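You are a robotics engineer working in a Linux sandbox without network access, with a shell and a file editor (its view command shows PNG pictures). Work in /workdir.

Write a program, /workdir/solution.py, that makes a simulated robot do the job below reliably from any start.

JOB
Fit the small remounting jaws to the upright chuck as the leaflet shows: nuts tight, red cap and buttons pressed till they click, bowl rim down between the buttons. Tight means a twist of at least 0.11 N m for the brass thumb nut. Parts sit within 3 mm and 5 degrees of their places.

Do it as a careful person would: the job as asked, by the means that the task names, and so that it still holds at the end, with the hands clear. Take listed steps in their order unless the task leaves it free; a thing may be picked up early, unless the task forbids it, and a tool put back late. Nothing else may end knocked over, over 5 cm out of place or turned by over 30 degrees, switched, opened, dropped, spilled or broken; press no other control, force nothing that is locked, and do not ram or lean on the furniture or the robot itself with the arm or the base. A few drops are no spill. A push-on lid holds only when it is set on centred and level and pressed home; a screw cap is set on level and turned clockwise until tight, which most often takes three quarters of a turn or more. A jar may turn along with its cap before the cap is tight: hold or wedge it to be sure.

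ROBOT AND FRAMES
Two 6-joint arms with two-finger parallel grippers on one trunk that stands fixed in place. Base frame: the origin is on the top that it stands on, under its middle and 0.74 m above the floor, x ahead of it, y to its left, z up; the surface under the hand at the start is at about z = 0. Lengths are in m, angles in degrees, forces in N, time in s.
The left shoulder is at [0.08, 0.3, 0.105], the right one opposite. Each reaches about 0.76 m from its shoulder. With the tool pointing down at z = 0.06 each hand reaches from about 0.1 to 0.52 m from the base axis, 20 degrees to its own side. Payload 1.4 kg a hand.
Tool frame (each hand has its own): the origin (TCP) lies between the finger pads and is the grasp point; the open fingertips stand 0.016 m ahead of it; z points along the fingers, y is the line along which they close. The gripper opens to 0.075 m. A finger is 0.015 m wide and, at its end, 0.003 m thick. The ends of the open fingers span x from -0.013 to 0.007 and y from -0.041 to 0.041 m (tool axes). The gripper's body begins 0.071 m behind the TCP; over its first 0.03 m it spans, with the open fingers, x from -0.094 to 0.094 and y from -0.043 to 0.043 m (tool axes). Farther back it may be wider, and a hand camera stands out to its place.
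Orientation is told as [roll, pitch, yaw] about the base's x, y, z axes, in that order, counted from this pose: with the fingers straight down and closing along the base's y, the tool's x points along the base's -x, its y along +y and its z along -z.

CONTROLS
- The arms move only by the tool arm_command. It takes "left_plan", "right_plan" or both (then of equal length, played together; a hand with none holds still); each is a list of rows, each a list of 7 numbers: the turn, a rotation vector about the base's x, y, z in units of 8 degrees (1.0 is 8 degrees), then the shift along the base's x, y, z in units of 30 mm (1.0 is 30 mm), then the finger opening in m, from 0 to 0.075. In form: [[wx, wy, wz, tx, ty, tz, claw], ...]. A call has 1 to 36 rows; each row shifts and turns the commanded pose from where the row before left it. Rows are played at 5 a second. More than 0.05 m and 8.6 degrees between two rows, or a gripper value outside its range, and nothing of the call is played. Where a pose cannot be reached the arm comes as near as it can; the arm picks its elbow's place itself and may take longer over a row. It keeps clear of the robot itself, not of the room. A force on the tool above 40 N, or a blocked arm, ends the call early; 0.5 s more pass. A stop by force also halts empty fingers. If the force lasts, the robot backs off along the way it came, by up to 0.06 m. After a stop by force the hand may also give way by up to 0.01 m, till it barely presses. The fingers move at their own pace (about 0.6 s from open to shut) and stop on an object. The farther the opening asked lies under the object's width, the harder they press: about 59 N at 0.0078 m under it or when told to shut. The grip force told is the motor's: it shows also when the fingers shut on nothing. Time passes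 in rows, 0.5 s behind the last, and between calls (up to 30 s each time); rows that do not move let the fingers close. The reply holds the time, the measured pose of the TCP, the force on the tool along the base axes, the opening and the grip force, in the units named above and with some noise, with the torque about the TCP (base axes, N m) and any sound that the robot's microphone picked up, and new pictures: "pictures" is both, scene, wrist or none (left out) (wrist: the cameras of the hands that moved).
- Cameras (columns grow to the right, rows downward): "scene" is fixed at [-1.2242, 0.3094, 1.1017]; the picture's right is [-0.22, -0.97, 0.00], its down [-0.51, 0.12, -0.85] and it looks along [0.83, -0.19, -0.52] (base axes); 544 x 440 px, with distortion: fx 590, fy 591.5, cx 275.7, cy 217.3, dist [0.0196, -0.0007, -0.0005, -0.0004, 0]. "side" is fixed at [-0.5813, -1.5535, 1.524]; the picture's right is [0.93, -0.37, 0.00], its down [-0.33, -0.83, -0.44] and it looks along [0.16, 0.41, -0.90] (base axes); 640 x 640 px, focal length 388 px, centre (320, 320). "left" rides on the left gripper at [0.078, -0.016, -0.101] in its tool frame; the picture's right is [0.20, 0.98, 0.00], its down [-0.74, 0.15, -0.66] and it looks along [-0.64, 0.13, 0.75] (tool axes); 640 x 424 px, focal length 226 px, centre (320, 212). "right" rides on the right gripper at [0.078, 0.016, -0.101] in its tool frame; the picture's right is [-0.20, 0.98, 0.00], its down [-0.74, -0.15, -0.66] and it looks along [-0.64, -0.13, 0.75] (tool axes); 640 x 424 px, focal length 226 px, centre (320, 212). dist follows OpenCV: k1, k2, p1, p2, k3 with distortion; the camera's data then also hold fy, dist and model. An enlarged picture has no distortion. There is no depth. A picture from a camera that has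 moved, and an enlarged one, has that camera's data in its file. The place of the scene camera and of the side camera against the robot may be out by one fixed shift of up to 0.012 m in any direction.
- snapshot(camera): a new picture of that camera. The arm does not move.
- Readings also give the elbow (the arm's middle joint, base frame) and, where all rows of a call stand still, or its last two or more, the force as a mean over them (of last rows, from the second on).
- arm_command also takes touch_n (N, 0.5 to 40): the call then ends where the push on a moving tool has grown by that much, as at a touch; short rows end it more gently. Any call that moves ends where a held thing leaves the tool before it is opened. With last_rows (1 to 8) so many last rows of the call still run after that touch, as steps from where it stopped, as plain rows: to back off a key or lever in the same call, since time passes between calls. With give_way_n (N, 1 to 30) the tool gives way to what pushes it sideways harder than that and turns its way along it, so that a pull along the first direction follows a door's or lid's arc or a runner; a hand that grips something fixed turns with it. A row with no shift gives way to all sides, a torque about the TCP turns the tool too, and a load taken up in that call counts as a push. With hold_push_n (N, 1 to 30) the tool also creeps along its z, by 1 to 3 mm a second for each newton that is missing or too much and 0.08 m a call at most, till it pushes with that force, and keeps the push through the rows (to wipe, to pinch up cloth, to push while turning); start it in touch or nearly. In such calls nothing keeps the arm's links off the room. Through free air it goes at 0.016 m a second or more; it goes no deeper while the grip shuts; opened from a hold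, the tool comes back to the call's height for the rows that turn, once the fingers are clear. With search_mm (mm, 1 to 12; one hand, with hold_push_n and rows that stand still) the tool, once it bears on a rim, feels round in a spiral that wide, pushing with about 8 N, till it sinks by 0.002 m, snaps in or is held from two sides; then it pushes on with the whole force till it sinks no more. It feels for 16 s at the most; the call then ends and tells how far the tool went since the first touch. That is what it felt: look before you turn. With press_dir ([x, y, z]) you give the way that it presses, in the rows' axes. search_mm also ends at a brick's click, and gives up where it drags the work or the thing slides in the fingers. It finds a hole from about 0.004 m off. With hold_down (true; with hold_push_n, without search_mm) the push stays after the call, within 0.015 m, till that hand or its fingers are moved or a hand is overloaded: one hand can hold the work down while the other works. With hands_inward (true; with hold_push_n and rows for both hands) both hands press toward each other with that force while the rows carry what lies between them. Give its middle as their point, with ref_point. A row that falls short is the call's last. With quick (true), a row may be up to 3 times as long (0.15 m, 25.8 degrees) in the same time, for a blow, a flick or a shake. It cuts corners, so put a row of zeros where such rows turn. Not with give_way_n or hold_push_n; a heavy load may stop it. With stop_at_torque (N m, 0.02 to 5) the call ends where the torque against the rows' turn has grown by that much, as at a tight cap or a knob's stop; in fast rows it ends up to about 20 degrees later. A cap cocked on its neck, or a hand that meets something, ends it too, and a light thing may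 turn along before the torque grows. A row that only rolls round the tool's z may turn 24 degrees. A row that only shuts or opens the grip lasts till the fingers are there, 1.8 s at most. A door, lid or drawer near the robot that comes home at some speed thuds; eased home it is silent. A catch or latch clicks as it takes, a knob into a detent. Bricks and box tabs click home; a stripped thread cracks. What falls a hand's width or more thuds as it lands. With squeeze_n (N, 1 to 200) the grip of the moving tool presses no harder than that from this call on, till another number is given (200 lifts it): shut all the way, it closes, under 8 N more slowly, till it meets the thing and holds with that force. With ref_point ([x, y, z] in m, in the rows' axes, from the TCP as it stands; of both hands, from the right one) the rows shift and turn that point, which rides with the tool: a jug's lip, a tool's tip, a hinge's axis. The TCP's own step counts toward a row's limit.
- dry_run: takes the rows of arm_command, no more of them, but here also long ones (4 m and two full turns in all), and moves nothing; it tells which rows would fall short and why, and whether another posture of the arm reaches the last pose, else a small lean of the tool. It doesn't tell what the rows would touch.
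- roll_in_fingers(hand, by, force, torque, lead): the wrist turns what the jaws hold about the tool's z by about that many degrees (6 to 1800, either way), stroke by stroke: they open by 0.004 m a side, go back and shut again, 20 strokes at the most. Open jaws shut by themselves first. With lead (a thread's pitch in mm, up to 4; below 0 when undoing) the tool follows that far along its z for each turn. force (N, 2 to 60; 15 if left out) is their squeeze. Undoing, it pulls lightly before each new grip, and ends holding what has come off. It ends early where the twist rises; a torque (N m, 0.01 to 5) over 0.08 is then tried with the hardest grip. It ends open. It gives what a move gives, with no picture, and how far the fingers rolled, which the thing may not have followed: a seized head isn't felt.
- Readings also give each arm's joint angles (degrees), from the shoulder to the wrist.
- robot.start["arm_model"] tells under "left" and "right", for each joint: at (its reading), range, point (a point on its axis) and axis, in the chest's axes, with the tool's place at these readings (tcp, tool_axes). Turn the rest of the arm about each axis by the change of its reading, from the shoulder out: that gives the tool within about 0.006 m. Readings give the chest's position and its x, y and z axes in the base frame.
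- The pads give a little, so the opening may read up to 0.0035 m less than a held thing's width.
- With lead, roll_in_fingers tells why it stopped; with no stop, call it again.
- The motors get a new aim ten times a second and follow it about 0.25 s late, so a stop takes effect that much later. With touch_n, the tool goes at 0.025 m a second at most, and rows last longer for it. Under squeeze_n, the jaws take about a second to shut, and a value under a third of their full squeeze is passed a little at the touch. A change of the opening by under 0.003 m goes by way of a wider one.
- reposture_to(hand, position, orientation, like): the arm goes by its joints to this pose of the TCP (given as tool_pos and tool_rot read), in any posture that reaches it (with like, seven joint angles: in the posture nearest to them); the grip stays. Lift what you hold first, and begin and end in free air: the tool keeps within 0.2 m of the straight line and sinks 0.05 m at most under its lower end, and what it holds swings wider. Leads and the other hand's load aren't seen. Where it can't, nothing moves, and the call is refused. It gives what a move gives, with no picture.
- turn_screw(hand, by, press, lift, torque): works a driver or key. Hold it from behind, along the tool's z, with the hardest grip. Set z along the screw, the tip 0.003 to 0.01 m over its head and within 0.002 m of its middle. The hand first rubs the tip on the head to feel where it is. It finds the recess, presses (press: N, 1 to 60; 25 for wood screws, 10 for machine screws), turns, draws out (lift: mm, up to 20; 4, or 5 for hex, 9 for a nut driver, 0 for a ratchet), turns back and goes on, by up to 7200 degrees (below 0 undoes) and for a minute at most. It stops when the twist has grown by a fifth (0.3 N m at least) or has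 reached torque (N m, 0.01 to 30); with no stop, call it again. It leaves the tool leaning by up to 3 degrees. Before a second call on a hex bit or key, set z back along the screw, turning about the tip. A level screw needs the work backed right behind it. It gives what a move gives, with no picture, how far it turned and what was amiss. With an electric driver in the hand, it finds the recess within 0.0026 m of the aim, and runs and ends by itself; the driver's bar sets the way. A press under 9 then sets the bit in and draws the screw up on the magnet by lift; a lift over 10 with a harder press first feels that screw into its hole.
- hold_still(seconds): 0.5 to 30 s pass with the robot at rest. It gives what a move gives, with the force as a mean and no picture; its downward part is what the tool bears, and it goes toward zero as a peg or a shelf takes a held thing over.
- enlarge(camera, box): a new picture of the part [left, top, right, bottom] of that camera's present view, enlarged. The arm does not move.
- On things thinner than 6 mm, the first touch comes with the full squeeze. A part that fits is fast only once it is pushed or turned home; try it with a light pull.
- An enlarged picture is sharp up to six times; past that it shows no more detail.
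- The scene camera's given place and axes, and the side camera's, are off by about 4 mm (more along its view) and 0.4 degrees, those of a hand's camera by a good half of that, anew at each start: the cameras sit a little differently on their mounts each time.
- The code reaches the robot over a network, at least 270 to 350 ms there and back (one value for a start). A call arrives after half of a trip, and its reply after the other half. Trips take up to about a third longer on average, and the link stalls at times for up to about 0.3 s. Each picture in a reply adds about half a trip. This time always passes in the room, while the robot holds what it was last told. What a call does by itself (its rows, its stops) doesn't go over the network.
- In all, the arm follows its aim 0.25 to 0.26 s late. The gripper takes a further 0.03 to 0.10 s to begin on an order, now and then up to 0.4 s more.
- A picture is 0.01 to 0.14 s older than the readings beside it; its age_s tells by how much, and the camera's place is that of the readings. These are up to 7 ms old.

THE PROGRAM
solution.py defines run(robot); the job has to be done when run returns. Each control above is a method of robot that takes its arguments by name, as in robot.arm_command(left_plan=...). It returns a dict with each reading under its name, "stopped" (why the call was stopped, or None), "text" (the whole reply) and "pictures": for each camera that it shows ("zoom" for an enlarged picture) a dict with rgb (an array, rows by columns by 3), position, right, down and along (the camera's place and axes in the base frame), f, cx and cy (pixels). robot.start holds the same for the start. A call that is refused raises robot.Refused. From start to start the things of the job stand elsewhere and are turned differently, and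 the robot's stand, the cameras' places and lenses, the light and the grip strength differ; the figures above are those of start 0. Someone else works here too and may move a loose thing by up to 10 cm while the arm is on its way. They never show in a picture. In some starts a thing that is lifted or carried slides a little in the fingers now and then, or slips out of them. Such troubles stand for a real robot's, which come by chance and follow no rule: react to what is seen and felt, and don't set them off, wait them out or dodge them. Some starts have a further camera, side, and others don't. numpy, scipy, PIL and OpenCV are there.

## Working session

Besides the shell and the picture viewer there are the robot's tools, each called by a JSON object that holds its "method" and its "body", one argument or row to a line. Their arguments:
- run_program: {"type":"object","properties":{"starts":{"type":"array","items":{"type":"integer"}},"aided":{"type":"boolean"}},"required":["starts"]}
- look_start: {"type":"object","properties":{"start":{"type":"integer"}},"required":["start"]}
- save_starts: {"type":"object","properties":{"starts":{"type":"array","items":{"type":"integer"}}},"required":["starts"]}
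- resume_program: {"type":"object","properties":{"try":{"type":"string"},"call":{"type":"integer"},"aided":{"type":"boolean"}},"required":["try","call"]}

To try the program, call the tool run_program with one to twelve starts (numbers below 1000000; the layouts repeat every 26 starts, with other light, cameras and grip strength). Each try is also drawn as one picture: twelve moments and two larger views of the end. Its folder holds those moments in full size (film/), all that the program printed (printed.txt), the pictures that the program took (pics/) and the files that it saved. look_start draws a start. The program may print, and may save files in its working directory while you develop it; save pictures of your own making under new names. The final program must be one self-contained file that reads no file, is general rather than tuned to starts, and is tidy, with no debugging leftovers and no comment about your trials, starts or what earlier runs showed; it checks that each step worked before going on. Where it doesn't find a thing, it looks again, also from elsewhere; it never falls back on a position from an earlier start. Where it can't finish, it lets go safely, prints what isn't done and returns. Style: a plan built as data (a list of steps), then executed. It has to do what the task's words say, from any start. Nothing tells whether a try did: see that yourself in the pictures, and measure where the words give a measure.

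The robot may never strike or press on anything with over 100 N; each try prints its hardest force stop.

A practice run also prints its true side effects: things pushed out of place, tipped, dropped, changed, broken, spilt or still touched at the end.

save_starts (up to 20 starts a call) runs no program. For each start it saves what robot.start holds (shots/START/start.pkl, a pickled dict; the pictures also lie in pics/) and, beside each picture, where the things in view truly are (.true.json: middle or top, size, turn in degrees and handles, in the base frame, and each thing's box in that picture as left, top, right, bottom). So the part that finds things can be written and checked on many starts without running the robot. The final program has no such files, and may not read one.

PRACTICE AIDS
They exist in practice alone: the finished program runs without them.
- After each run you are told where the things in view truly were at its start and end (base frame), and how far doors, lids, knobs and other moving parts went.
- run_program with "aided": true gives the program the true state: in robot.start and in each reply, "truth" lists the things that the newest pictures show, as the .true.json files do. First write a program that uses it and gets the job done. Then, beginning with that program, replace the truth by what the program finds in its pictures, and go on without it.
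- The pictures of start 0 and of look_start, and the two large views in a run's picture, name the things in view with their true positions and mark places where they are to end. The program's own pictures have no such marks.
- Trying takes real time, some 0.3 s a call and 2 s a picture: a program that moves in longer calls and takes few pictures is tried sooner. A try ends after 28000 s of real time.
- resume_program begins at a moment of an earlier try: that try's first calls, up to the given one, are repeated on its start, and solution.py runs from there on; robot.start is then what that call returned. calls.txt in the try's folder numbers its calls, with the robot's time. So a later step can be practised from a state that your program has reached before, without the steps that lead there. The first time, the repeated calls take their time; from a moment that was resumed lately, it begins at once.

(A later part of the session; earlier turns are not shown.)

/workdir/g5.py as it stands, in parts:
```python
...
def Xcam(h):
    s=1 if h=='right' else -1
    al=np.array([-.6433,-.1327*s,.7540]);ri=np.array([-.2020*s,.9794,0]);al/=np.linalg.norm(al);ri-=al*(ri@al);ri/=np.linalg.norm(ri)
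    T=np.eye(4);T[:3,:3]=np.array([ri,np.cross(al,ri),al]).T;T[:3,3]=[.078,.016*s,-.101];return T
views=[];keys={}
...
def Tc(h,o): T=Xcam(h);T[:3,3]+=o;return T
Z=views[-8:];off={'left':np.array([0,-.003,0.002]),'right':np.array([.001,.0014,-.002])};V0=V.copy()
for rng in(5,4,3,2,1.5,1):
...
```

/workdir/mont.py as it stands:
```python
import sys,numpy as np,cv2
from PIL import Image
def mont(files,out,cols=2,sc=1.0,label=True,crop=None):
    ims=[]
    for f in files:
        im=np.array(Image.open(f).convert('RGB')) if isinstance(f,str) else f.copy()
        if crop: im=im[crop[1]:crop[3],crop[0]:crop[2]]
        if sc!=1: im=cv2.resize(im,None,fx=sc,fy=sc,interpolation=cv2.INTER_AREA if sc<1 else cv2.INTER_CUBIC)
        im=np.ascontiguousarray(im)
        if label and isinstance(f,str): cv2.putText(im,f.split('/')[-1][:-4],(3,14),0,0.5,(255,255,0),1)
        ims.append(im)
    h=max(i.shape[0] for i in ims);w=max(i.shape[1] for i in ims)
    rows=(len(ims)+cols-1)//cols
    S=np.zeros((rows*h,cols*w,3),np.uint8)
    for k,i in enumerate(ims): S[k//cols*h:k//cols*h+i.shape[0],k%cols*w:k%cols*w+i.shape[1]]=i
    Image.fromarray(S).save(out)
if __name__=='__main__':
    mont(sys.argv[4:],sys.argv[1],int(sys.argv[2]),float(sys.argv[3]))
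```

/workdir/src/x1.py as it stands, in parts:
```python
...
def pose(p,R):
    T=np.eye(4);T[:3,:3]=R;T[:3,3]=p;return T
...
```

View /workdir/v/a.png

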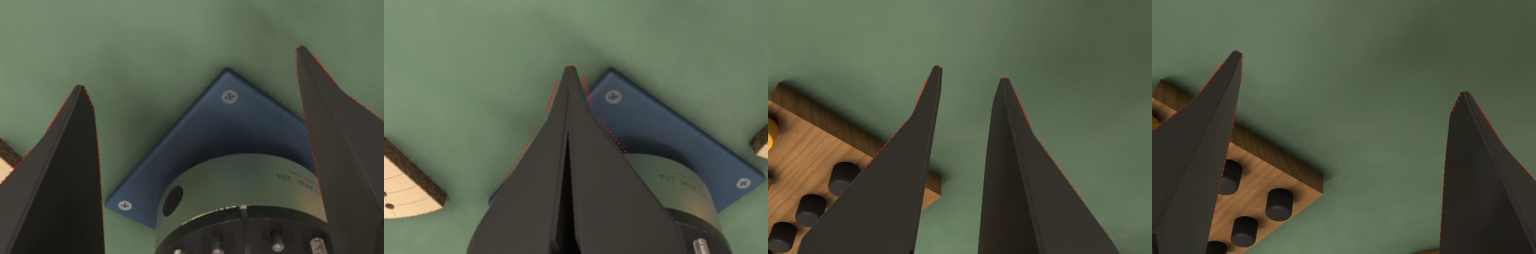

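```bash
cd /workdir; sed -i 's/Z=views\[-8:\]/Z=[v for v in views[-8:] if v[2]>.01]/; s/T\[:3,3\]=\[.078,.016\*s,-.101\]/T[:3,3]=[.0786,.016*s,-.1000]/' g5.py; python3 g5.py | tail -6
cat > src/a_core.py <<'E'
"""Fit the small remounting jaws to the upright chuck, as the leaflet shows.

Everything is found with the two wrist cameras: the known shapes of the parts are
fitted to the edges in the pictures. The same fits tell where the hand truly is,
which the soft arms' own readings do not.
"""
import itertools
from collections import namedtuple

import cv2
import numpy as np
from scipy import ndimage
from scipy.spatial import ConvexHull
from scipy.spatial.transform import Rotation

MM = 1e-3
DEG = np.pi / 180
HANDS = ("left", "right")


# ---------------------------------------------------------------- poses

def shift(x=0.0, y=0.0, z=0.0):
    T = np.eye(4)
    T[:3, 3] = x, y, z
    return T


def turn(axis, angle):
    c, s = np.cos(angle), np.sin(angle)
    j, k = (axis + 1) % 3, (axis + 2) % 3
    T = np.eye(4)
    T[j, j] = T[k, k] = c
    T[k, j], T[j, k] = s, -s
    return T


def level(x, y, z, yaw=0.0):
    return shift(x, y, z) @ turn(2, yaw)


def twist(v):
    """The pose made of a rotation vector v[:3] and a shift v[3:]."""
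    T = shift(*v[3:])
    T[:3, :3] = cv2.Rodrigues(np.array(v[:3], float))[0]
    return T


def inv(T):
    U = np.eye(4)
    U[:3, :3] = T[:3, :3].T
    U[:3, 3] = -T[:3, :3].T @ T[:3, 3]
    return U


def carry(T, points):
    return np.asarray(points) @ T[:3, :3].T + T[:3, 3]


def gap(A, B):
    """The turn and the shift, in base axes, that take pose A to pose B."""
    spin = Rotation.from_matrix(B[:3, :3] @ A[:3, :3].T).as_rotvec()
    return np.r_[spin, B[:3, 3] - A[:3, 3]]


def moved(T, v):
    """Pose T turned by v[:3] about its own origin and shifted by v[3:], in base axes."""
    U = T.copy()
    U[:3, :3] = twist(v)[:3, :3] @ T[:3, :3]
    U[:3, 3] += v[3:]
    return U


def raised(T, height):
    return shift(z=height) @ T


def heading(T):
    return np.arctan2(T[1, 0], T[0, 0])


def lean(T):
    return np.arccos(np.clip(T[2, 2], -1, 1))


def apart(A, B):
    return np.linalg.norm(A[:2, 3] - B[:2, 3])


def wrap(angle, period=2 * np.pi):
    return (angle + period / 2) % period - period / 2


def unit(v):
    v = np.asarray(v, float)
    return v / np.maximum(np.linalg.norm(v, axis=-1, keepdims=True), 1e-12)


norm = np.linalg.norm
DOWN = np.diag([-1.0, 1.0, -1.0, 1.0])


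# ---------------------------------------------------------------- the arm's links

SHOULDER_OUT, UPPER_ARM, FOREARM, WRIST_DROP = 0.02, 0.264, (0.245, 0.06), 0.074
WRIST_TO_TOOL = shift(-0.044, 0, -0.1663) @ DOWN
JOINT_AXES = (2, 1, 1, 1, 0, 2)
LINKS = (np.eye(4), shift(SHOULDER_OUT), shift(z=UPPER_ARM), shift(FOREARM[0], 0, FOREARM[1]),
         shift(z=-WRIST_DROP), np.eye(4))
JOINT_LOW = np.array([-140, -80, -70, -170, -80, -114]) * DEG
JOINT_HIGH = np.array([140, 110, 78, -5, 80, 114]) * DEG


def joint_frames(foot, q):
    T, frames = shift(*foot), []
    for link, axis, angle in zip(LINKS, JOINT_AXES, q):
        T = T @ link @ turn(axis, angle)
        frames.append(T)
    return frames


def tool_pose(foot, q):
    return joint_frames(foot, q)[-1] @ WRIST_TO_TOOL


def jacobian(foot, q):
    """Turn and shift of the tool (base axes) for each joint's turn."""
    frames = joint_frames(foot, q)
    tcp = (frames[-1] @ WRIST_TO_TOOL)[:3, 3]
    axes = np.array([T[:3, axis] for T, axis in zip(frames, JOINT_AXES)])
    return np.c_[axes, np.cross(axes, tcp - np.array([T[:3, 3] for T in frames]))].T


def joint_angles(foot, T):
    """The elbow-up joint angles for a tool pose, or None if it is too far."""
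    W = T @ inv(WRIST_TO_TOOL)
    p = W[:3, 3] - foot
    swing = np.arctan2(p[1], p[0])
    M = turn(2, -swing)[:3, :3] @ W[:3, :3]
    pitch = np.arctan2(M[0, 2], M[2, 2])
    r = np.hypot(p[0], p[1]) - SHOULDER_OUT + WRIST_DROP * np.sin(pitch)
    z = p[2] + WRIST_DROP * np.cos(pitch)
    a, b = UPPER_ARM, np.hypot(*FOREARM)
    c = (r * r + z * z - a * a - b * b) / (2 * a * b)
    if abs(c) > 1:
        return None
    bend = np.arccos(c)
    shoulder = np.arctan2(r, z) - np.arctan2(b * np.sin(bend), a + b * np.cos(bend))
    elbow = bend - np.arctan2(*FOREARM)
    return np.array([swing, shoulder, elbow, pitch - shoulder - elbow,
                     -np.arcsin(np.clip(M[1, 2], -1, 1)), np.arctan2(M[1, 0], M[1, 1])])


def joint_room(q):
    """How far the joint that is nearest to its end still is from it."""
    return -1.0 if q is None else min((q - JOINT_LOW).min(), (JOINT_HIGH - q).min())


def nominal_camera(hand):
    side = 1 if hand == "right" else -1
    along = unit([-0.6433, -0.1327 * side, 0.754])
    right = np.array([-0.202 * side, 0.9794, 0])
    right = unit(right - along * (right @ along))
    T = shift(0.0786, 0.016 * side, -0.1)
    T[:3, :3] = np.c_[right, np.cross(along, right), along]
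    return T


E
cat > src/b_shapes.py <<'E'
# ---------------------------------------------------------------- shapes

# How the colour changes across an edge, going toward its inner side.
ANY = np.zeros(3)
LIGHT = unit([1.0, 0.5, 0.0])
DARK = -LIGHT
WARM = unit([1.0, -1.0, 0.0])
YELLOW = unit([1.0, 0.6, -1.6])
BLUE = unit([-0.3, -0.7, 1.0])
GREY = unit([0.0, -1.0, 0.3])

Edges = namedtuple("Edges", "points tangents inward colours")


def join(edges):
    return Edges(*(np.vstack(part) for part in zip(*edges)))


def ring(radius, z, angles, centre=(0, 0)):
    return np.c_[centre[0] + radius * np.cos(angles), centre[1] + radius * np.sin(angles), z + 0 * angles]


def arc_edge(radius, z, colour, count, centre=(0, 0), middle=0.0, span=np.pi):
    angles = middle + span * ((np.arange(count) + 0.5) * 2 / count - 1)
    out = ring(1, 0, angles)
    return Edges(ring(radius, z, angles, centre), np.cross([0, 0, 1], out), -out, np.tile(colour, (count, 1)))


def line_edge(a, b, inward, colour, count):
    a, b = np.asarray(a, float), np.asarray(b, float)
    points = a + (b - a) * ((np.arange(count) + 0.5) / count)[:, None]
    return Edges(points, *(np.tile(v, (count, 1)) for v in (unit(b - a), unit(inward), colour)))


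def lathe(profile, centre=(0, 0), sides=48):
    """Points on a turned body with this profile of (radius, height) in mm."""
    angles = np.arange(sides) * 2 * np.pi / sides
    return np.vstack([ring(r * MM, z * MM, angles, centre) for r, z in profile])


def box(x, y, z):
    return np.array(list(itertools.product(x, y, z))) * MM


class Solid:
    """A convex piece. With a colour, its outline is used for fitting."""

    def __init__(self, points, colour=None, count=40, coarse=None):
        self.points, self.colour, self.count = points, colour, count
        self.centre = (points.min(0) + points.max(0)) / 2
        self.radius = norm(points - self.centre, axis=1).max()
        hull = ConvexHull(points if coarse is None else points[::coarse])
        self.planes = np.unique(hull.equations.round(6), axis=0)

    def outline(self, eye):
        """The edge that the piece shows against what lies behind it."""
        ahead = unit(self.centre - eye)
        across = unit(np.cross(ahead, np.eye(3)[np.argmin(abs(ahead))]))
        rays = self.points - eye
        flat = rays @ np.c_[across, np.cross(ahead, across)] / (rays @ ahead)[:, None]
        order = cv2.convexHull(flat.astype(np.float32), returnPoints=False).ravel()
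        order = np.r_[order, order[0]]
        run = np.r_[0, np.cumsum(norm(np.diff(flat[order], axis=0), axis=1))]
        at = (np.arange(self.count) + 0.5) * run[-1] / self.count
        i = np.searchsorted(run, at) - 1
        a, b = self.points[order[i]], self.points[order[i + 1]]
        points = a + (b - a) * ((at - run[i]) / (run[i + 1] - run[i]))[:, None]
        return Edges(points, unit(b - a), unit(self.centre - points), np.tile(self.colour, (self.count, 1)))

    def hides(self, eye, points, margin):
        """Which points lie behind the piece, grown by the margin."""
        rays = points - eye
        length = norm(rays, axis=1)
        miss = norm(np.cross(rays, self.centre - eye), axis=1) / length
        near = np.flatnonzero(miss < self.radius + abs(margin))
        hidden = np.zeros(len(points), bool)
        if len(near):
            outside = self.planes[:, :3] @ eye + self.planes[:, 3] - margin
            slope = rays[near] @ self.planes[:, :3].T
            cut = -outside / np.where(abs(slope) < 1e-12, 1e-12, slope)
            enter = np.where(slope < 0, cut, 0).max(1)
            leave = np.where(slope >= 0, cut, 1).min(1)
            hidden[near] = (enter < leave) & ((1 - enter) * length[near] > 3 * max(margin, 0))
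        return hidden

    def clearance(self, points):
        return (points @ self.planes[:, :3].T + self.planes[:, 3]).max(1)


class Shape:
    def __init__(self, solids, marks=()):
        self.solids = solids
        self.marks = [join(marks)] if marks else []

    def edges(self, eye):
        parts = self.marks + [s.outline(eye) for s in self.solids if s.colour is not None]
        edges = join(parts)
        return Edges(*(a[~self.hides(eye, edges.points, -0.4 * MM)] for a in edges))

    def hides(self, eye, points, margin):
        return np.any([s.hides(eye, points, margin) for s in self.solids], axis=0)


class Thing:
    def __init__(self, name, shape, pose):
        self.name, self.shape, self.pose = name, shape, pose

    def edges(self, eye):
        e, R = self.shape.edges(carry(inv(self.pose), eye)), self.pose[:3, :3]
        return Edges(carry(self.pose, e.points), e.tangents @ R.T, e.inward @ R.T, e.colours)

    def hides(self, eye, points, margin):
        back = inv(self.pose)
        return self.shape.hides(carry(back, eye), carry(back, points), margin)

    def clearance(self, points):
        local = carry(inv(self.pose), points)
        return min(s.clearance(local).min() for s in self.shape.solids)


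# The parts. A part's origin is on its axis, in the face that it sits on;
# a quarter's is on the chuck's axis, with x along its middle line.
CHUCK_TOP, BORE_DEPTH, STUD_HEIGHT = 74 * MM, 8 * MM, 17 * MM
STUD_RADIUS, PIN_RADIUS, PIN_ANGLE = 46 * MM, 43.5 * MM, 27 * DEG
INNER, OUTER, PLY = 34 * MM, 92 * MM, 12 * MM
BUTTON_RADIUS, BUTTON_ANGLE = 80 * MM, 22.5 * DEG
BOARD_TOP, BOARD_PITCH = 18 * MM, 42 * MM


def polar(radius, angle):
    return radius * np.cos(angle), radius * np.sin(angle)


def quarter_shape():
    holes = [(polar(STUD_RADIUS, 0), 3.2 * MM)]
    for side in (1, -1):
        holes.append((polar(PIN_RADIUS, side * PIN_ANGLE), 2.67 * MM))
        holes += [(polar(r * MM, side * BUTTON_ANGLE), 2.88 * MM) for r in (56, 68, 80)]
    marks = [arc_edge(r, PLY, DARK, 10, centre) for centre, r in holes]
    marks += [arc_edge(OUTER, PLY, LIGHT, 40, span=43 * DEG), arc_edge(INNER, PLY, DARK, 16, span=41 * DEG)]
    for side in (1, -1):
        along, inward = unit([1, side, 0]), unit([1, -side, 0])
        start = inward * 0.64 * MM + [0, 0, PLY]
        marks.append(line_edge(start + along * 36 * MM, start + along * 90 * MM, inward, LIGHT, 18))
    wedges = [np.vstack([ring(r, z, a + np.linspace(-15, 15, 4) * DEG) for r in (INNER, OUTER) for z in (0, PLY)])
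              for a in (-29.5 * DEG, 0, 29.5 * DEG)]
    return Shape([Solid(w) for w in wedges], marks)


def chuck_shape():
    marks = [arc_edge(11.05 * MM, -BORE_DEPTH, ANY, 24)]
    solids = [Solid(lathe([(52, -64), (52, -9)], sides=16))]
    for angle in np.arange(4) * 90 * DEG:
        marks += [arc_edge(52.5 * MM, 0, ANY, 22, middle=angle, span=42 * DEG),
                  arc_edge(18 * MM, 0, ANY, 8, middle=angle, span=36 * DEG)]
        along, across = ring(1, 0, np.array([45, 135]) * DEG + angle)
        for side in (1, -1):
            start = across * side * 1.5 * MM
            marks.append(line_edge(start + along * 21 * MM, start + along * 50 * MM, across, ANY, 7))
        solids.append(Solid(lathe([(3, 2), (3, 16.4), (2.5, 17)], polar(STUD_RADIUS, angle), 16), LIGHT, 14))
        solids += [Solid(lathe([(2.5, 0), (2.5, 7), (1.5, 8)], polar(PIN_RADIUS, angle + a), 8))
                   for a in (PIN_ANGLE, -PIN_ANGLE)]
    return Shape(solids, marks)


def button_shape(r=9.0, h=16.0, rounding=2.5):
    top = [(r - rounding * (1 - np.cos(a)), h - rounding * (1 - np.sin(a))) for a in np.linspace(0, 90, 4) * DEG]
    return Shape([Solid(lathe([(r, 0)] + top), DARK, 44, 4)])


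def nut_shape(r=10.8, low=3.0, high=13.0, face=10.3, bore=3.3):
    return Shape([Solid(lathe([(r, low), (r, high), (face, 14)]), YELLOW, 44, 4)],
                 [arc_edge(bore * MM, 14 * MM, DARK, 20), arc_edge(face * MM, 14 * MM, LIGHT, 30)])


def cap_shape(r=15.0, thick=3.0, knob=7.0, h=17.0):
    return Shape([Solid(lathe([(r, 0), (r, thick - 0.5), (r - 0.5, thick)]), WARM, 48, 4),
                  Solid(lathe([(knob, thick), (knob, h - 1), (knob - 1, h)]), ANY, 30, 4)])


def bowl_shape(*radii):
    radii = radii or (70, 68, 63, 54, 42, 28, 20)
    profile = list(zip(radii[:6], (0, 12, 24, 36, 45, 51)))
    foot = radii[6]
    return Shape([Solid(lathe(profile), WARM, 110, 4), Solid(lathe([(foot, 51), (foot, 63)], sides=16))],
                 [arc_edge(foot * MM, 63 * MM, ANY, 50)])


def board_shape(x=105.0, y=63.0):
    return Shape([Solid(box((-x, x), (-y, y), (0, BOARD_TOP / MM)), WARM, 150)])


def plate_shape(half=62.0, top=10.0, screw=52.0, head=4.0):
    return Shape([Solid(box((-half, half), (-half, half), (0, top)), BLUE, 100)],
                 [arc_edge(head * MM, top * MM, LIGHT, 10, (x * screw * MM, y * screw * MM))
                  for x in (1, -1) for y in (1, -1)])


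QUARTER, CHUCK, BUTTON, NUT = quarter_shape(), chuck_shape(), button_shape(), nut_shape()
CAP, BOWL, BOARD, PLATE = cap_shape(), bowl_shape(), board_shape(), plate_shape()

# One finger's corners in mm, in tool axes, with y counted from its pad.
FINGER = np.array([[7.5, -0.5, 14.0], [-7.2, -0.1, 15.4], [-39.5, 1.3, -22.2],
                   [5.8, 3.6, 12.0], [5.7, 7.5, -10.0], [6.5, 17.9, -37.0]])


def finger_shape(side):
    tip = [[7.5, -0.5, 14], [-7.2, -0.5, 15.4], [6, 3.6, 14], [-7.2, 3, 15.4]]
    waist = [[7, 0, -10], [-29, 0, -10], [6, 7.5, -10], [-29, 5, -10]]
    root = [[7, 1, -62], [-74, 1, -62], [7, 28, -62], [-74, 28, -62]]
    mirror = np.array([1, side, 1]) * MM
    corners = FINGER * mirror
    spans = ((0, 1, [0, 0, -1], 5), (1, 2, [1, 0, 0], 16), (3, 4, [0, -side, 0], 12), (4, 5, [0, -side, 0], 12))
    marks = [line_edge(0.85 * corners[a] + 0.15 * corners[b], 0.15 * corners[a] + 0.85 * corners[b], inward, DARK, n)
             for a, b, inward, n in spans]
    end = corners[0] + [0, side * 1.6 * MM, 0]
    marks.append(line_edge(end - [0, 0.4 * MM, 0], end + [0, 0.4 * MM, 0], [0, 0, -1], DARK, 3))
    return Shape([Solid(np.array(tip + waist) * mirror), Solid(np.array(waist + root) * mirror)], marks)


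FINGERS = {side: finger_shape(side) for side in (1, -1)}
PALM = Shape([Solid(box((-94, 7), (-48, 48), (-105, -60)))])


def gripper(tool, opening):
    fingers = [Thing("finger", FINGERS[side], tool @ shift(y=side * opening / 2)) for side in (1, -1)]
    return fingers + [Thing("palm", PALM, tool)]


E
cat > src/c_vision.py <<'E'
# ---------------------------------------------------------------- fitting shapes to pictures

class Picture:
    def __init__(self, data):
        self.rgb = cv2.GaussianBlur(np.asarray(data["rgb"], np.float32), (0, 0), 0.6)
        self.f = data["f"]
        self.centre = np.array([data["cx"], data["cy"]]) - 0.5
        self.size = np.array(self.rgb.shape[1::-1])

    def project(self, camera, points):
        local = (points - camera[:3, 3]) @ camera[:3, :3]
        return self.centre + self.f * local[..., :2] / np.maximum(local[..., 2:], 1e-3)

    def inside(self, pixels, border=2):
        return np.all((pixels > border) & (pixels < self.size - 1 - border), axis=-1)

    def sample(self, pixels, image=None):
        pixels = np.clip(pixels, -1e4, 1e4).astype(np.float32)
        return cv2.remap(self.rgb if image is None else image, pixels[..., 0], pixels[..., 1],
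                         cv2.INTER_LINEAR, borderMode=cv2.BORDER_REPLICATE)

    def normals(self, camera, edges):
        """Where the edge points show, and the direction across each toward its inner side."""
        pixels = self.project(camera, edges.points)
        along = unit(self.project(camera, edges.points + 1e-4 * edges.tangents) - pixels)
        across = along[:, ::-1] * [1, -1]
        inner = self.project(camera, edges.points + 1e-4 * edges.inward) - pixels
        return pixels, across * np.where((inner * across).sum(1) < 0, -1, 1)[:, None]

    def find_edges(self, pixels, across, colours, reach):
        """For each point: how far across it the best edge lies, and that edge's contrast."""
        step = 0.5 if reach < 8 else 1.0
        offsets = np.arange(-np.ceil(reach / step) - 3, np.ceil(reach / step) + 4) * step
        line = pixels[:, None] + across[:, None] * offsets[:, None]
        aside = (across[:, ::-1] * [1, -1])[:, None]
        values = sum(self.sample(line + k * aside) for k in (-1, 0, 1)) / 3
        slope = ndimage.gaussian_filter1d(values, 0.7 / step, axis=1, order=1, mode="nearest") / step
        strength = contrast(slope, colours[:, None])
        peak = (strength[:, 1:-1] >= strength[:, :-2]) & (strength[:, 1:-1] > strength[:, 2:])
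        nearness = np.exp(-0.7 * (offsets[1:-1] / reach) ** 2) * (abs(offsets[1:-1]) <= reach)
        merit = np.sqrt(np.maximum(strength[:, 1:-1], 0)) * peak * nearness
        rows, best = np.arange(len(pixels)), merit.argmax(1) + 1
        before, top, after = (strength[rows, best + k] for k in (-1, 0, 1))
        fine = np.clip(0.5 * (before - after) / np.minimum(before - 2 * top + after, -1e-6), -1, 1)
        return offsets[best] + step * fine, top * (merit.max(1) > 0)


def contrast(slope, colours):
    signed = (slope * colours).sum(-1)
    return np.where(np.any(colours != 0, axis=-1), signed, norm(slope, axis=-1) * 0.7)


def visible_edges(camera, things, others, margin=1.0 * MM):
    """The things' edges that nothing hides, and the index of the thing that each belongs to."""
    eye, parts, owners = camera[:3, 3], [], []
    for index, thing in enumerate(things):
        edges = thing.edges(eye)
        parts.append(edges)
        owners.append(np.full(len(edges.points), index))
    edges, owners = join(parts), np.concatenate(owners)
    shown = (edges.points - eye) @ camera[:3, 2] > 0.02
    for index, thing in enumerate(things):
        if len(things) > 1:
            shown &= ~(thing.hides(eye, edges.points, 0.3 * MM) & (owners != index))
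    for other in others:
        shown &= ~other.hides(eye, edges.points, margin)
    return Edges(*(a[shown] for a in edges)), owners[shown]


Fit = namedtuple("Fit", "change quality count spread shares")
NO_FIT = Fit(np.eye(4), 0.0, 0, np.eye(6), np.zeros(0))
FAINT = 1.6


def fit(pictures, camera, things, others, pivot, doubt, reaches=(4, 2.5, 1.5, 0.8), start=None):
    """The rigid change that brings the things onto the edges in the pictures.

    doubt holds the expected size of the change: turns about and shifts along the
    pivot's axes. reaches says how far the edges are sought in each round, in mm.
    """
    x = np.zeros(6) if start is None else np.array(start, float)
    prior = np.diag(1 / np.maximum(doubt, 1e-7) ** 2)

    def seen_from():
        return pivot @ inv(twist(x)) @ inv(pivot) @ camera

    for reach in reaches:
        view = seen_from()
        back = view @ inv(camera)
        hiding = [Thing(o.name, o.shape, back @ o.pose) for o in others]
        edges, owners = visible_edges(view, things, hiding, max(1.0, reach / 2) * MM)
        rounds, free = [], np.ones(len(owners), bool)
        for picture in sorted(pictures, key=lambda p: -p.f):
            pixels, across = picture.normals(view, edges)
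            scale = picture.f / np.maximum((edges.points - view[:3, 3]) @ view[:3, 2], 0.02)
            use = free & picture.inside(pixels, 4)
            if use.sum() < 3:
                continue
            free &= ~use
            span = max(1.5, reach * MM * np.median(scale[use]))
            offset, strength = picture.find_edges(pixels[use], across[use], edges.colours[use], span)
            noise = np.hypot(0.25, max(0.1, reach / 6) * MM * scale[use])
            rounds.append((picture, carry(inv(pivot), edges.points[use]), pixels[use] + across[use] * offset[:, None],
                           across[use], np.clip(strength / FAINT - 1, 0, 3) / 3, noise, owners[use]))
        if not rounds:
            return NO_FIT
        for _ in range(5):
            information, pull, good = prior.copy(), -prior @ x, []
            for picture, points, found, across, trust, noise, _ in rounds:
                to_camera = inv(camera) @ pivot
                turned = points @ twist(x)[:3, :3].T
                local = carry(to_camera, turned + x[3:])
                error = ((picture.centre + picture.f * local[:, :2] / local[:, 2:] - found) * across).sum(1)
                push = np.c_[across, -(across * local[:, :2]).sum(1) / local[:, 2]] * picture.f / local[:, 2:]
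                push = push @ to_camera[:3, :3]
                rows = np.c_[np.cross(turned, push), push]
                weight = trust / (1 + (error / noise / 1.5) ** 2) ** 2 / noise ** 2 / 4
                information += (rows * weight[:, None]).T @ rows
                pull -= rows.T @ (weight * error)
                good.append((abs(error) < 2 * noise) & (trust > 0))
            x += np.linalg.solve(information, pull)
    good, owners = np.concatenate(good), np.concatenate([r[-1] for r in rounds])
    shares = np.bincount(owners, good, len(things)) / np.maximum(np.bincount(owners, None, len(things)), 8)
    return Fit(pivot @ twist(x) @ inv(pivot), good.mean(), int(good.sum()), np.linalg.inv(information), shares)


def scan(picture, camera, things, others, pivot, extent, step, yaws=(0.0,)):
    """The shift in the pivot's plane and the turn about its z at which the things' edges match best."""
    distance = max(norm(pivot[:3, 3] - camera[:3, 3]), 0.05)
    blurred = cv2.GaussianBlur(picture.rgb, (0, 0), max(0.5, 0.4 * step * picture.f / distance))
    slopes = [cv2.Sobel(blurred, cv2.CV_32F, 1 - k, k) / 8 for k in (0, 1)]
    ticks = np.arange(-np.ceil(extent / step), np.ceil(extent / step) + 1) * step
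    grid = np.array([(x, y, 0) for x in ticks for y in ticks if np.hypot(x, y) <= extent + step])
    best = (-1.0, np.zeros(6))
    for yaw in yaws:
        change = pivot @ turn(2, yaw) @ inv(pivot)
        edges, _ = visible_edges(camera, [Thing(t.name, t.shape, change @ t.pose) for t in things], others)
        if len(edges.points) < 8:
            continue
        edges = Edges(*(a[::len(a) // 250 + 1] for a in edges))
        _, across = picture.normals(camera, edges)
        pixels = picture.project(camera, edges.points + (grid @ pivot[:3, :3].T)[:, None])
        slope = sum(picture.sample(pixels, slopes[k]) * across[:, k, None] for k in (0, 1))
        strength = np.clip(contrast(slope, edges.colours), 0, None)
        inside = picture.inside(pixels)
        score = (inside * strength / (strength + 4)).sum(1) / np.maximum(inside.sum(1), 0.6 * inside.sum(1).max() + 1)
        i = score.argmax()
        if score[i] > best[0]:
            best = (score[i], np.r_[0, 0, yaw, grid[i]])
    return best


E
cat > devv.py <<'E'
exec(''.join(open('/workdir/src/'+f).read() for f in('a_core.py','b_shapes.py','c_vision.py')))
import pickle,glob,json
from mont import mont
from scipy.optimize import least_squares
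np.set_printoptions(precision=2,suppress=True,linewidth=200)
def readpose(r,h):
    T=shift(*r[h+'_tool_pos']);T[:3,:3]=Rotation.from_euler('xyz',r[h+'_tool_rot'],degrees=True).as_matrix();return T@DOWN
def draw(pic,camera,things,others=(),col=(255,0,0),im=None):
    im=np.clip(pic.rgb,0,255).astype(np.uint8).copy() if im is None else im
    e,_=visible_edges(camera,things,others)
    for u in pic.project(camera,e.points):
        if pic.inside(u): im[int(round(u[1])),int(round(u[0]))]=col;cv2.circle(im,(int(round(u[0])),int(round(u[1]))),1 if pic.f>300 else 0,col,-1)
    return im
def truth(s):
    T={}
    for f in glob.glob(f'/workdir/shots/{s}/pics/*.true.json'):
        for t in json.load(open(f))['things']: T[(t['name'],tuple(t['centre']))]=t
    return list(T.values())
E
python3 - <<'E'
from devv import *
print([t for s in(2,) for t in truth(s) if t['name'] in('button board','leaflet')])
D=pickle.load(open('runs/008_start3/log.pkl','rb'))
mount={'left':[-0.001,-.003,.002],'right':[.001,.0014,-.002]}
B=level(.304,.167,0,-81*DEG)
th=[Thing('board',BOARD,B),Thing('cap',CAP,B@shift(.084,0,.018))]+[Thing('b',BUTTON,B@shift(x*.042,y*.042,.018)) for x in(-2,-1,0,1) for y in(0,1)]+[Thing('n',NUT,B@shift(x*.042,-.042,.018)) for x in(-1,0,1)]
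ims=[];import time
for tag,h,r,Z in D:
    if tag not in('board','bowl'): continue
    t=time.time()
    tool=readpose(r,h);cam=tool@shift(*mount[h])@nominal_camera(h);pics=[Picture(r['pictures'][h])]+[Picture(z) for z in Z];oth=gripper(tool,.075)
    things=th if tag=='board' else [Thing('bowl',BOWL,level(.551,.264,0))]
    piv=raised(things[0].pose,.02)
    sc,x=scan(pics[0],cam,things,oth,piv,.025,.003,np.arange(-4,5,2)*DEG if tag=='board' else [0])
    f=fit(pics,cam,things,oth,piv,np.r_[[3*DEG]*3,.01,.01,.006],(6,4,2.5,1.5,1),start=x)
    print(tag,'%.2f q%.2f'%(sc,f.quality),f.count,gap(piv,f.change@piv)/np.r_[[DEG]*3,[MM]*3],f.shares,'%.1fs'%(time.time()-t))
    ims.append(draw(pics[1],inv(f.change)@cam,things,gripper(inv(f.change)@tool,.075)))
mont(ims,'v/a.png',3,1)
E
```

```text
0.32302926915471475 [[6.1, -0.76, 15.71], [-8.43, -0.15, 17.65], [-41.06, 1.37, -20.0], [4.31, 3.69, 14.0], [4.26, 7.53, -8.01], [5.02, 18.0, -35.0]] [-1.8613 -3.0083  3.8144 -0.5892  1.4345 -1.5011]
0.31882279257997254 [[6.1, -0.75, 15.71], [-8.43, -0.13, 17.68], [-41.0, 1.36, -20.0], [4.34, 3.69, 14.0], [4.28, 7.53, -8.01], [5.05, 17.98, -35.0]] [-1.8377 -3.0086  3.7843 -0.5726  1.4318 -1.5102]
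[[-1.7491 -3.0258  3.6549  0.1075]
 [-0.5471  1.4685 -0.7637  0.0797]]
mean [-2.2349 -0.1103  2.5103  0.1087] [-1.9785  0.0588  2.4501  0.1043] std [2.0214 1.476  2.2408 0.0293] [8.6626 3.3268 7.9742 0.1849] [-2.2121 -0.3876  2.5506  0.1179] [-2.2578  0.167   2.4701  0.0995]
[[8.08, -0.75, 13.26], [-6.45, -0.13, 15.23], [-39.03, 1.36, -22.45], [6.31, 3.69, 11.55], [6.26, 7.53, -10.46], [7.03, 17.98, -37.45]]
[{'name': 'leaflet', 'centre': [0.597, -0.13, 0.133], 'size': [0.42, 0.193, 0.265], 'yaw': -89.0, 'tilt': 0, 'foot_top_z': [0.0, 0.265], 'box': [0, 155, 152, 424]}, {'name': 'button board', 'centre': [0.231, 0.051, 0.009], 'size': [0.21, 0.126, 0.018], 'yaw': -67.0, 'tilt': 0, 'foot_top_z': [0.0, 0.018]}]
board 0.68 q0.90 746 [-0.87  2.15 -0.45 -2.56 -0.13 -0.76] [0.66 0.88 1.   1.   1.   0.98 1.   1.   1.   1.   0.83 0.97 0.89] 0.3s
board 0.63 q0.93 710 [-0.75  2.31 -0.51 -2.04  0.49 -1.56] [1.   0.86 1.   1.   0.93 1.   0.98 1.   1.   1.   0.85 0.86 0.71] 0.3s
board 0.57 q0.87 580 [-0.56  2.46 -0.51 -2.7   1.29 -3.78] [0.95 0.5  1.   0.   0.91 0.95 1.   0.93 1.   1.   0.86 0.63 0.83] 0.3s
board 0.63 q0.94 621 [-1.04  2.07 -0.17 -1.43  0.23 -0.34] [0.9  0.82 1.   1.   1.   1.   1.   1.   0.98 1.   0.83 0.91 0.96] 0.3s
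board 0.45 q0.86 577 [-0.46  2.24 -0.95  0.17  0.39 -5.27] [0.98 0.73 0.84 0.97 0.88 0.   0.89 1.   1.   0.77 0.72 0.82 0.77] 0.3s
bowl 0.46 q0.51 80 [-0.2  -1.17 -0.87 -2.66 -1.08  1.69] [0.51] 0.1s
bowl 0.41 q0.50 58 [-0.03 -2.35  0.37 -5.08 -0.37  5.4 ] [0.5] 0.1s
bowl 0.52 q0.50 65 [ 1.29 -0.32 -0.44 -4.17 -2.83  1.05] [0.5] 0.1s
```

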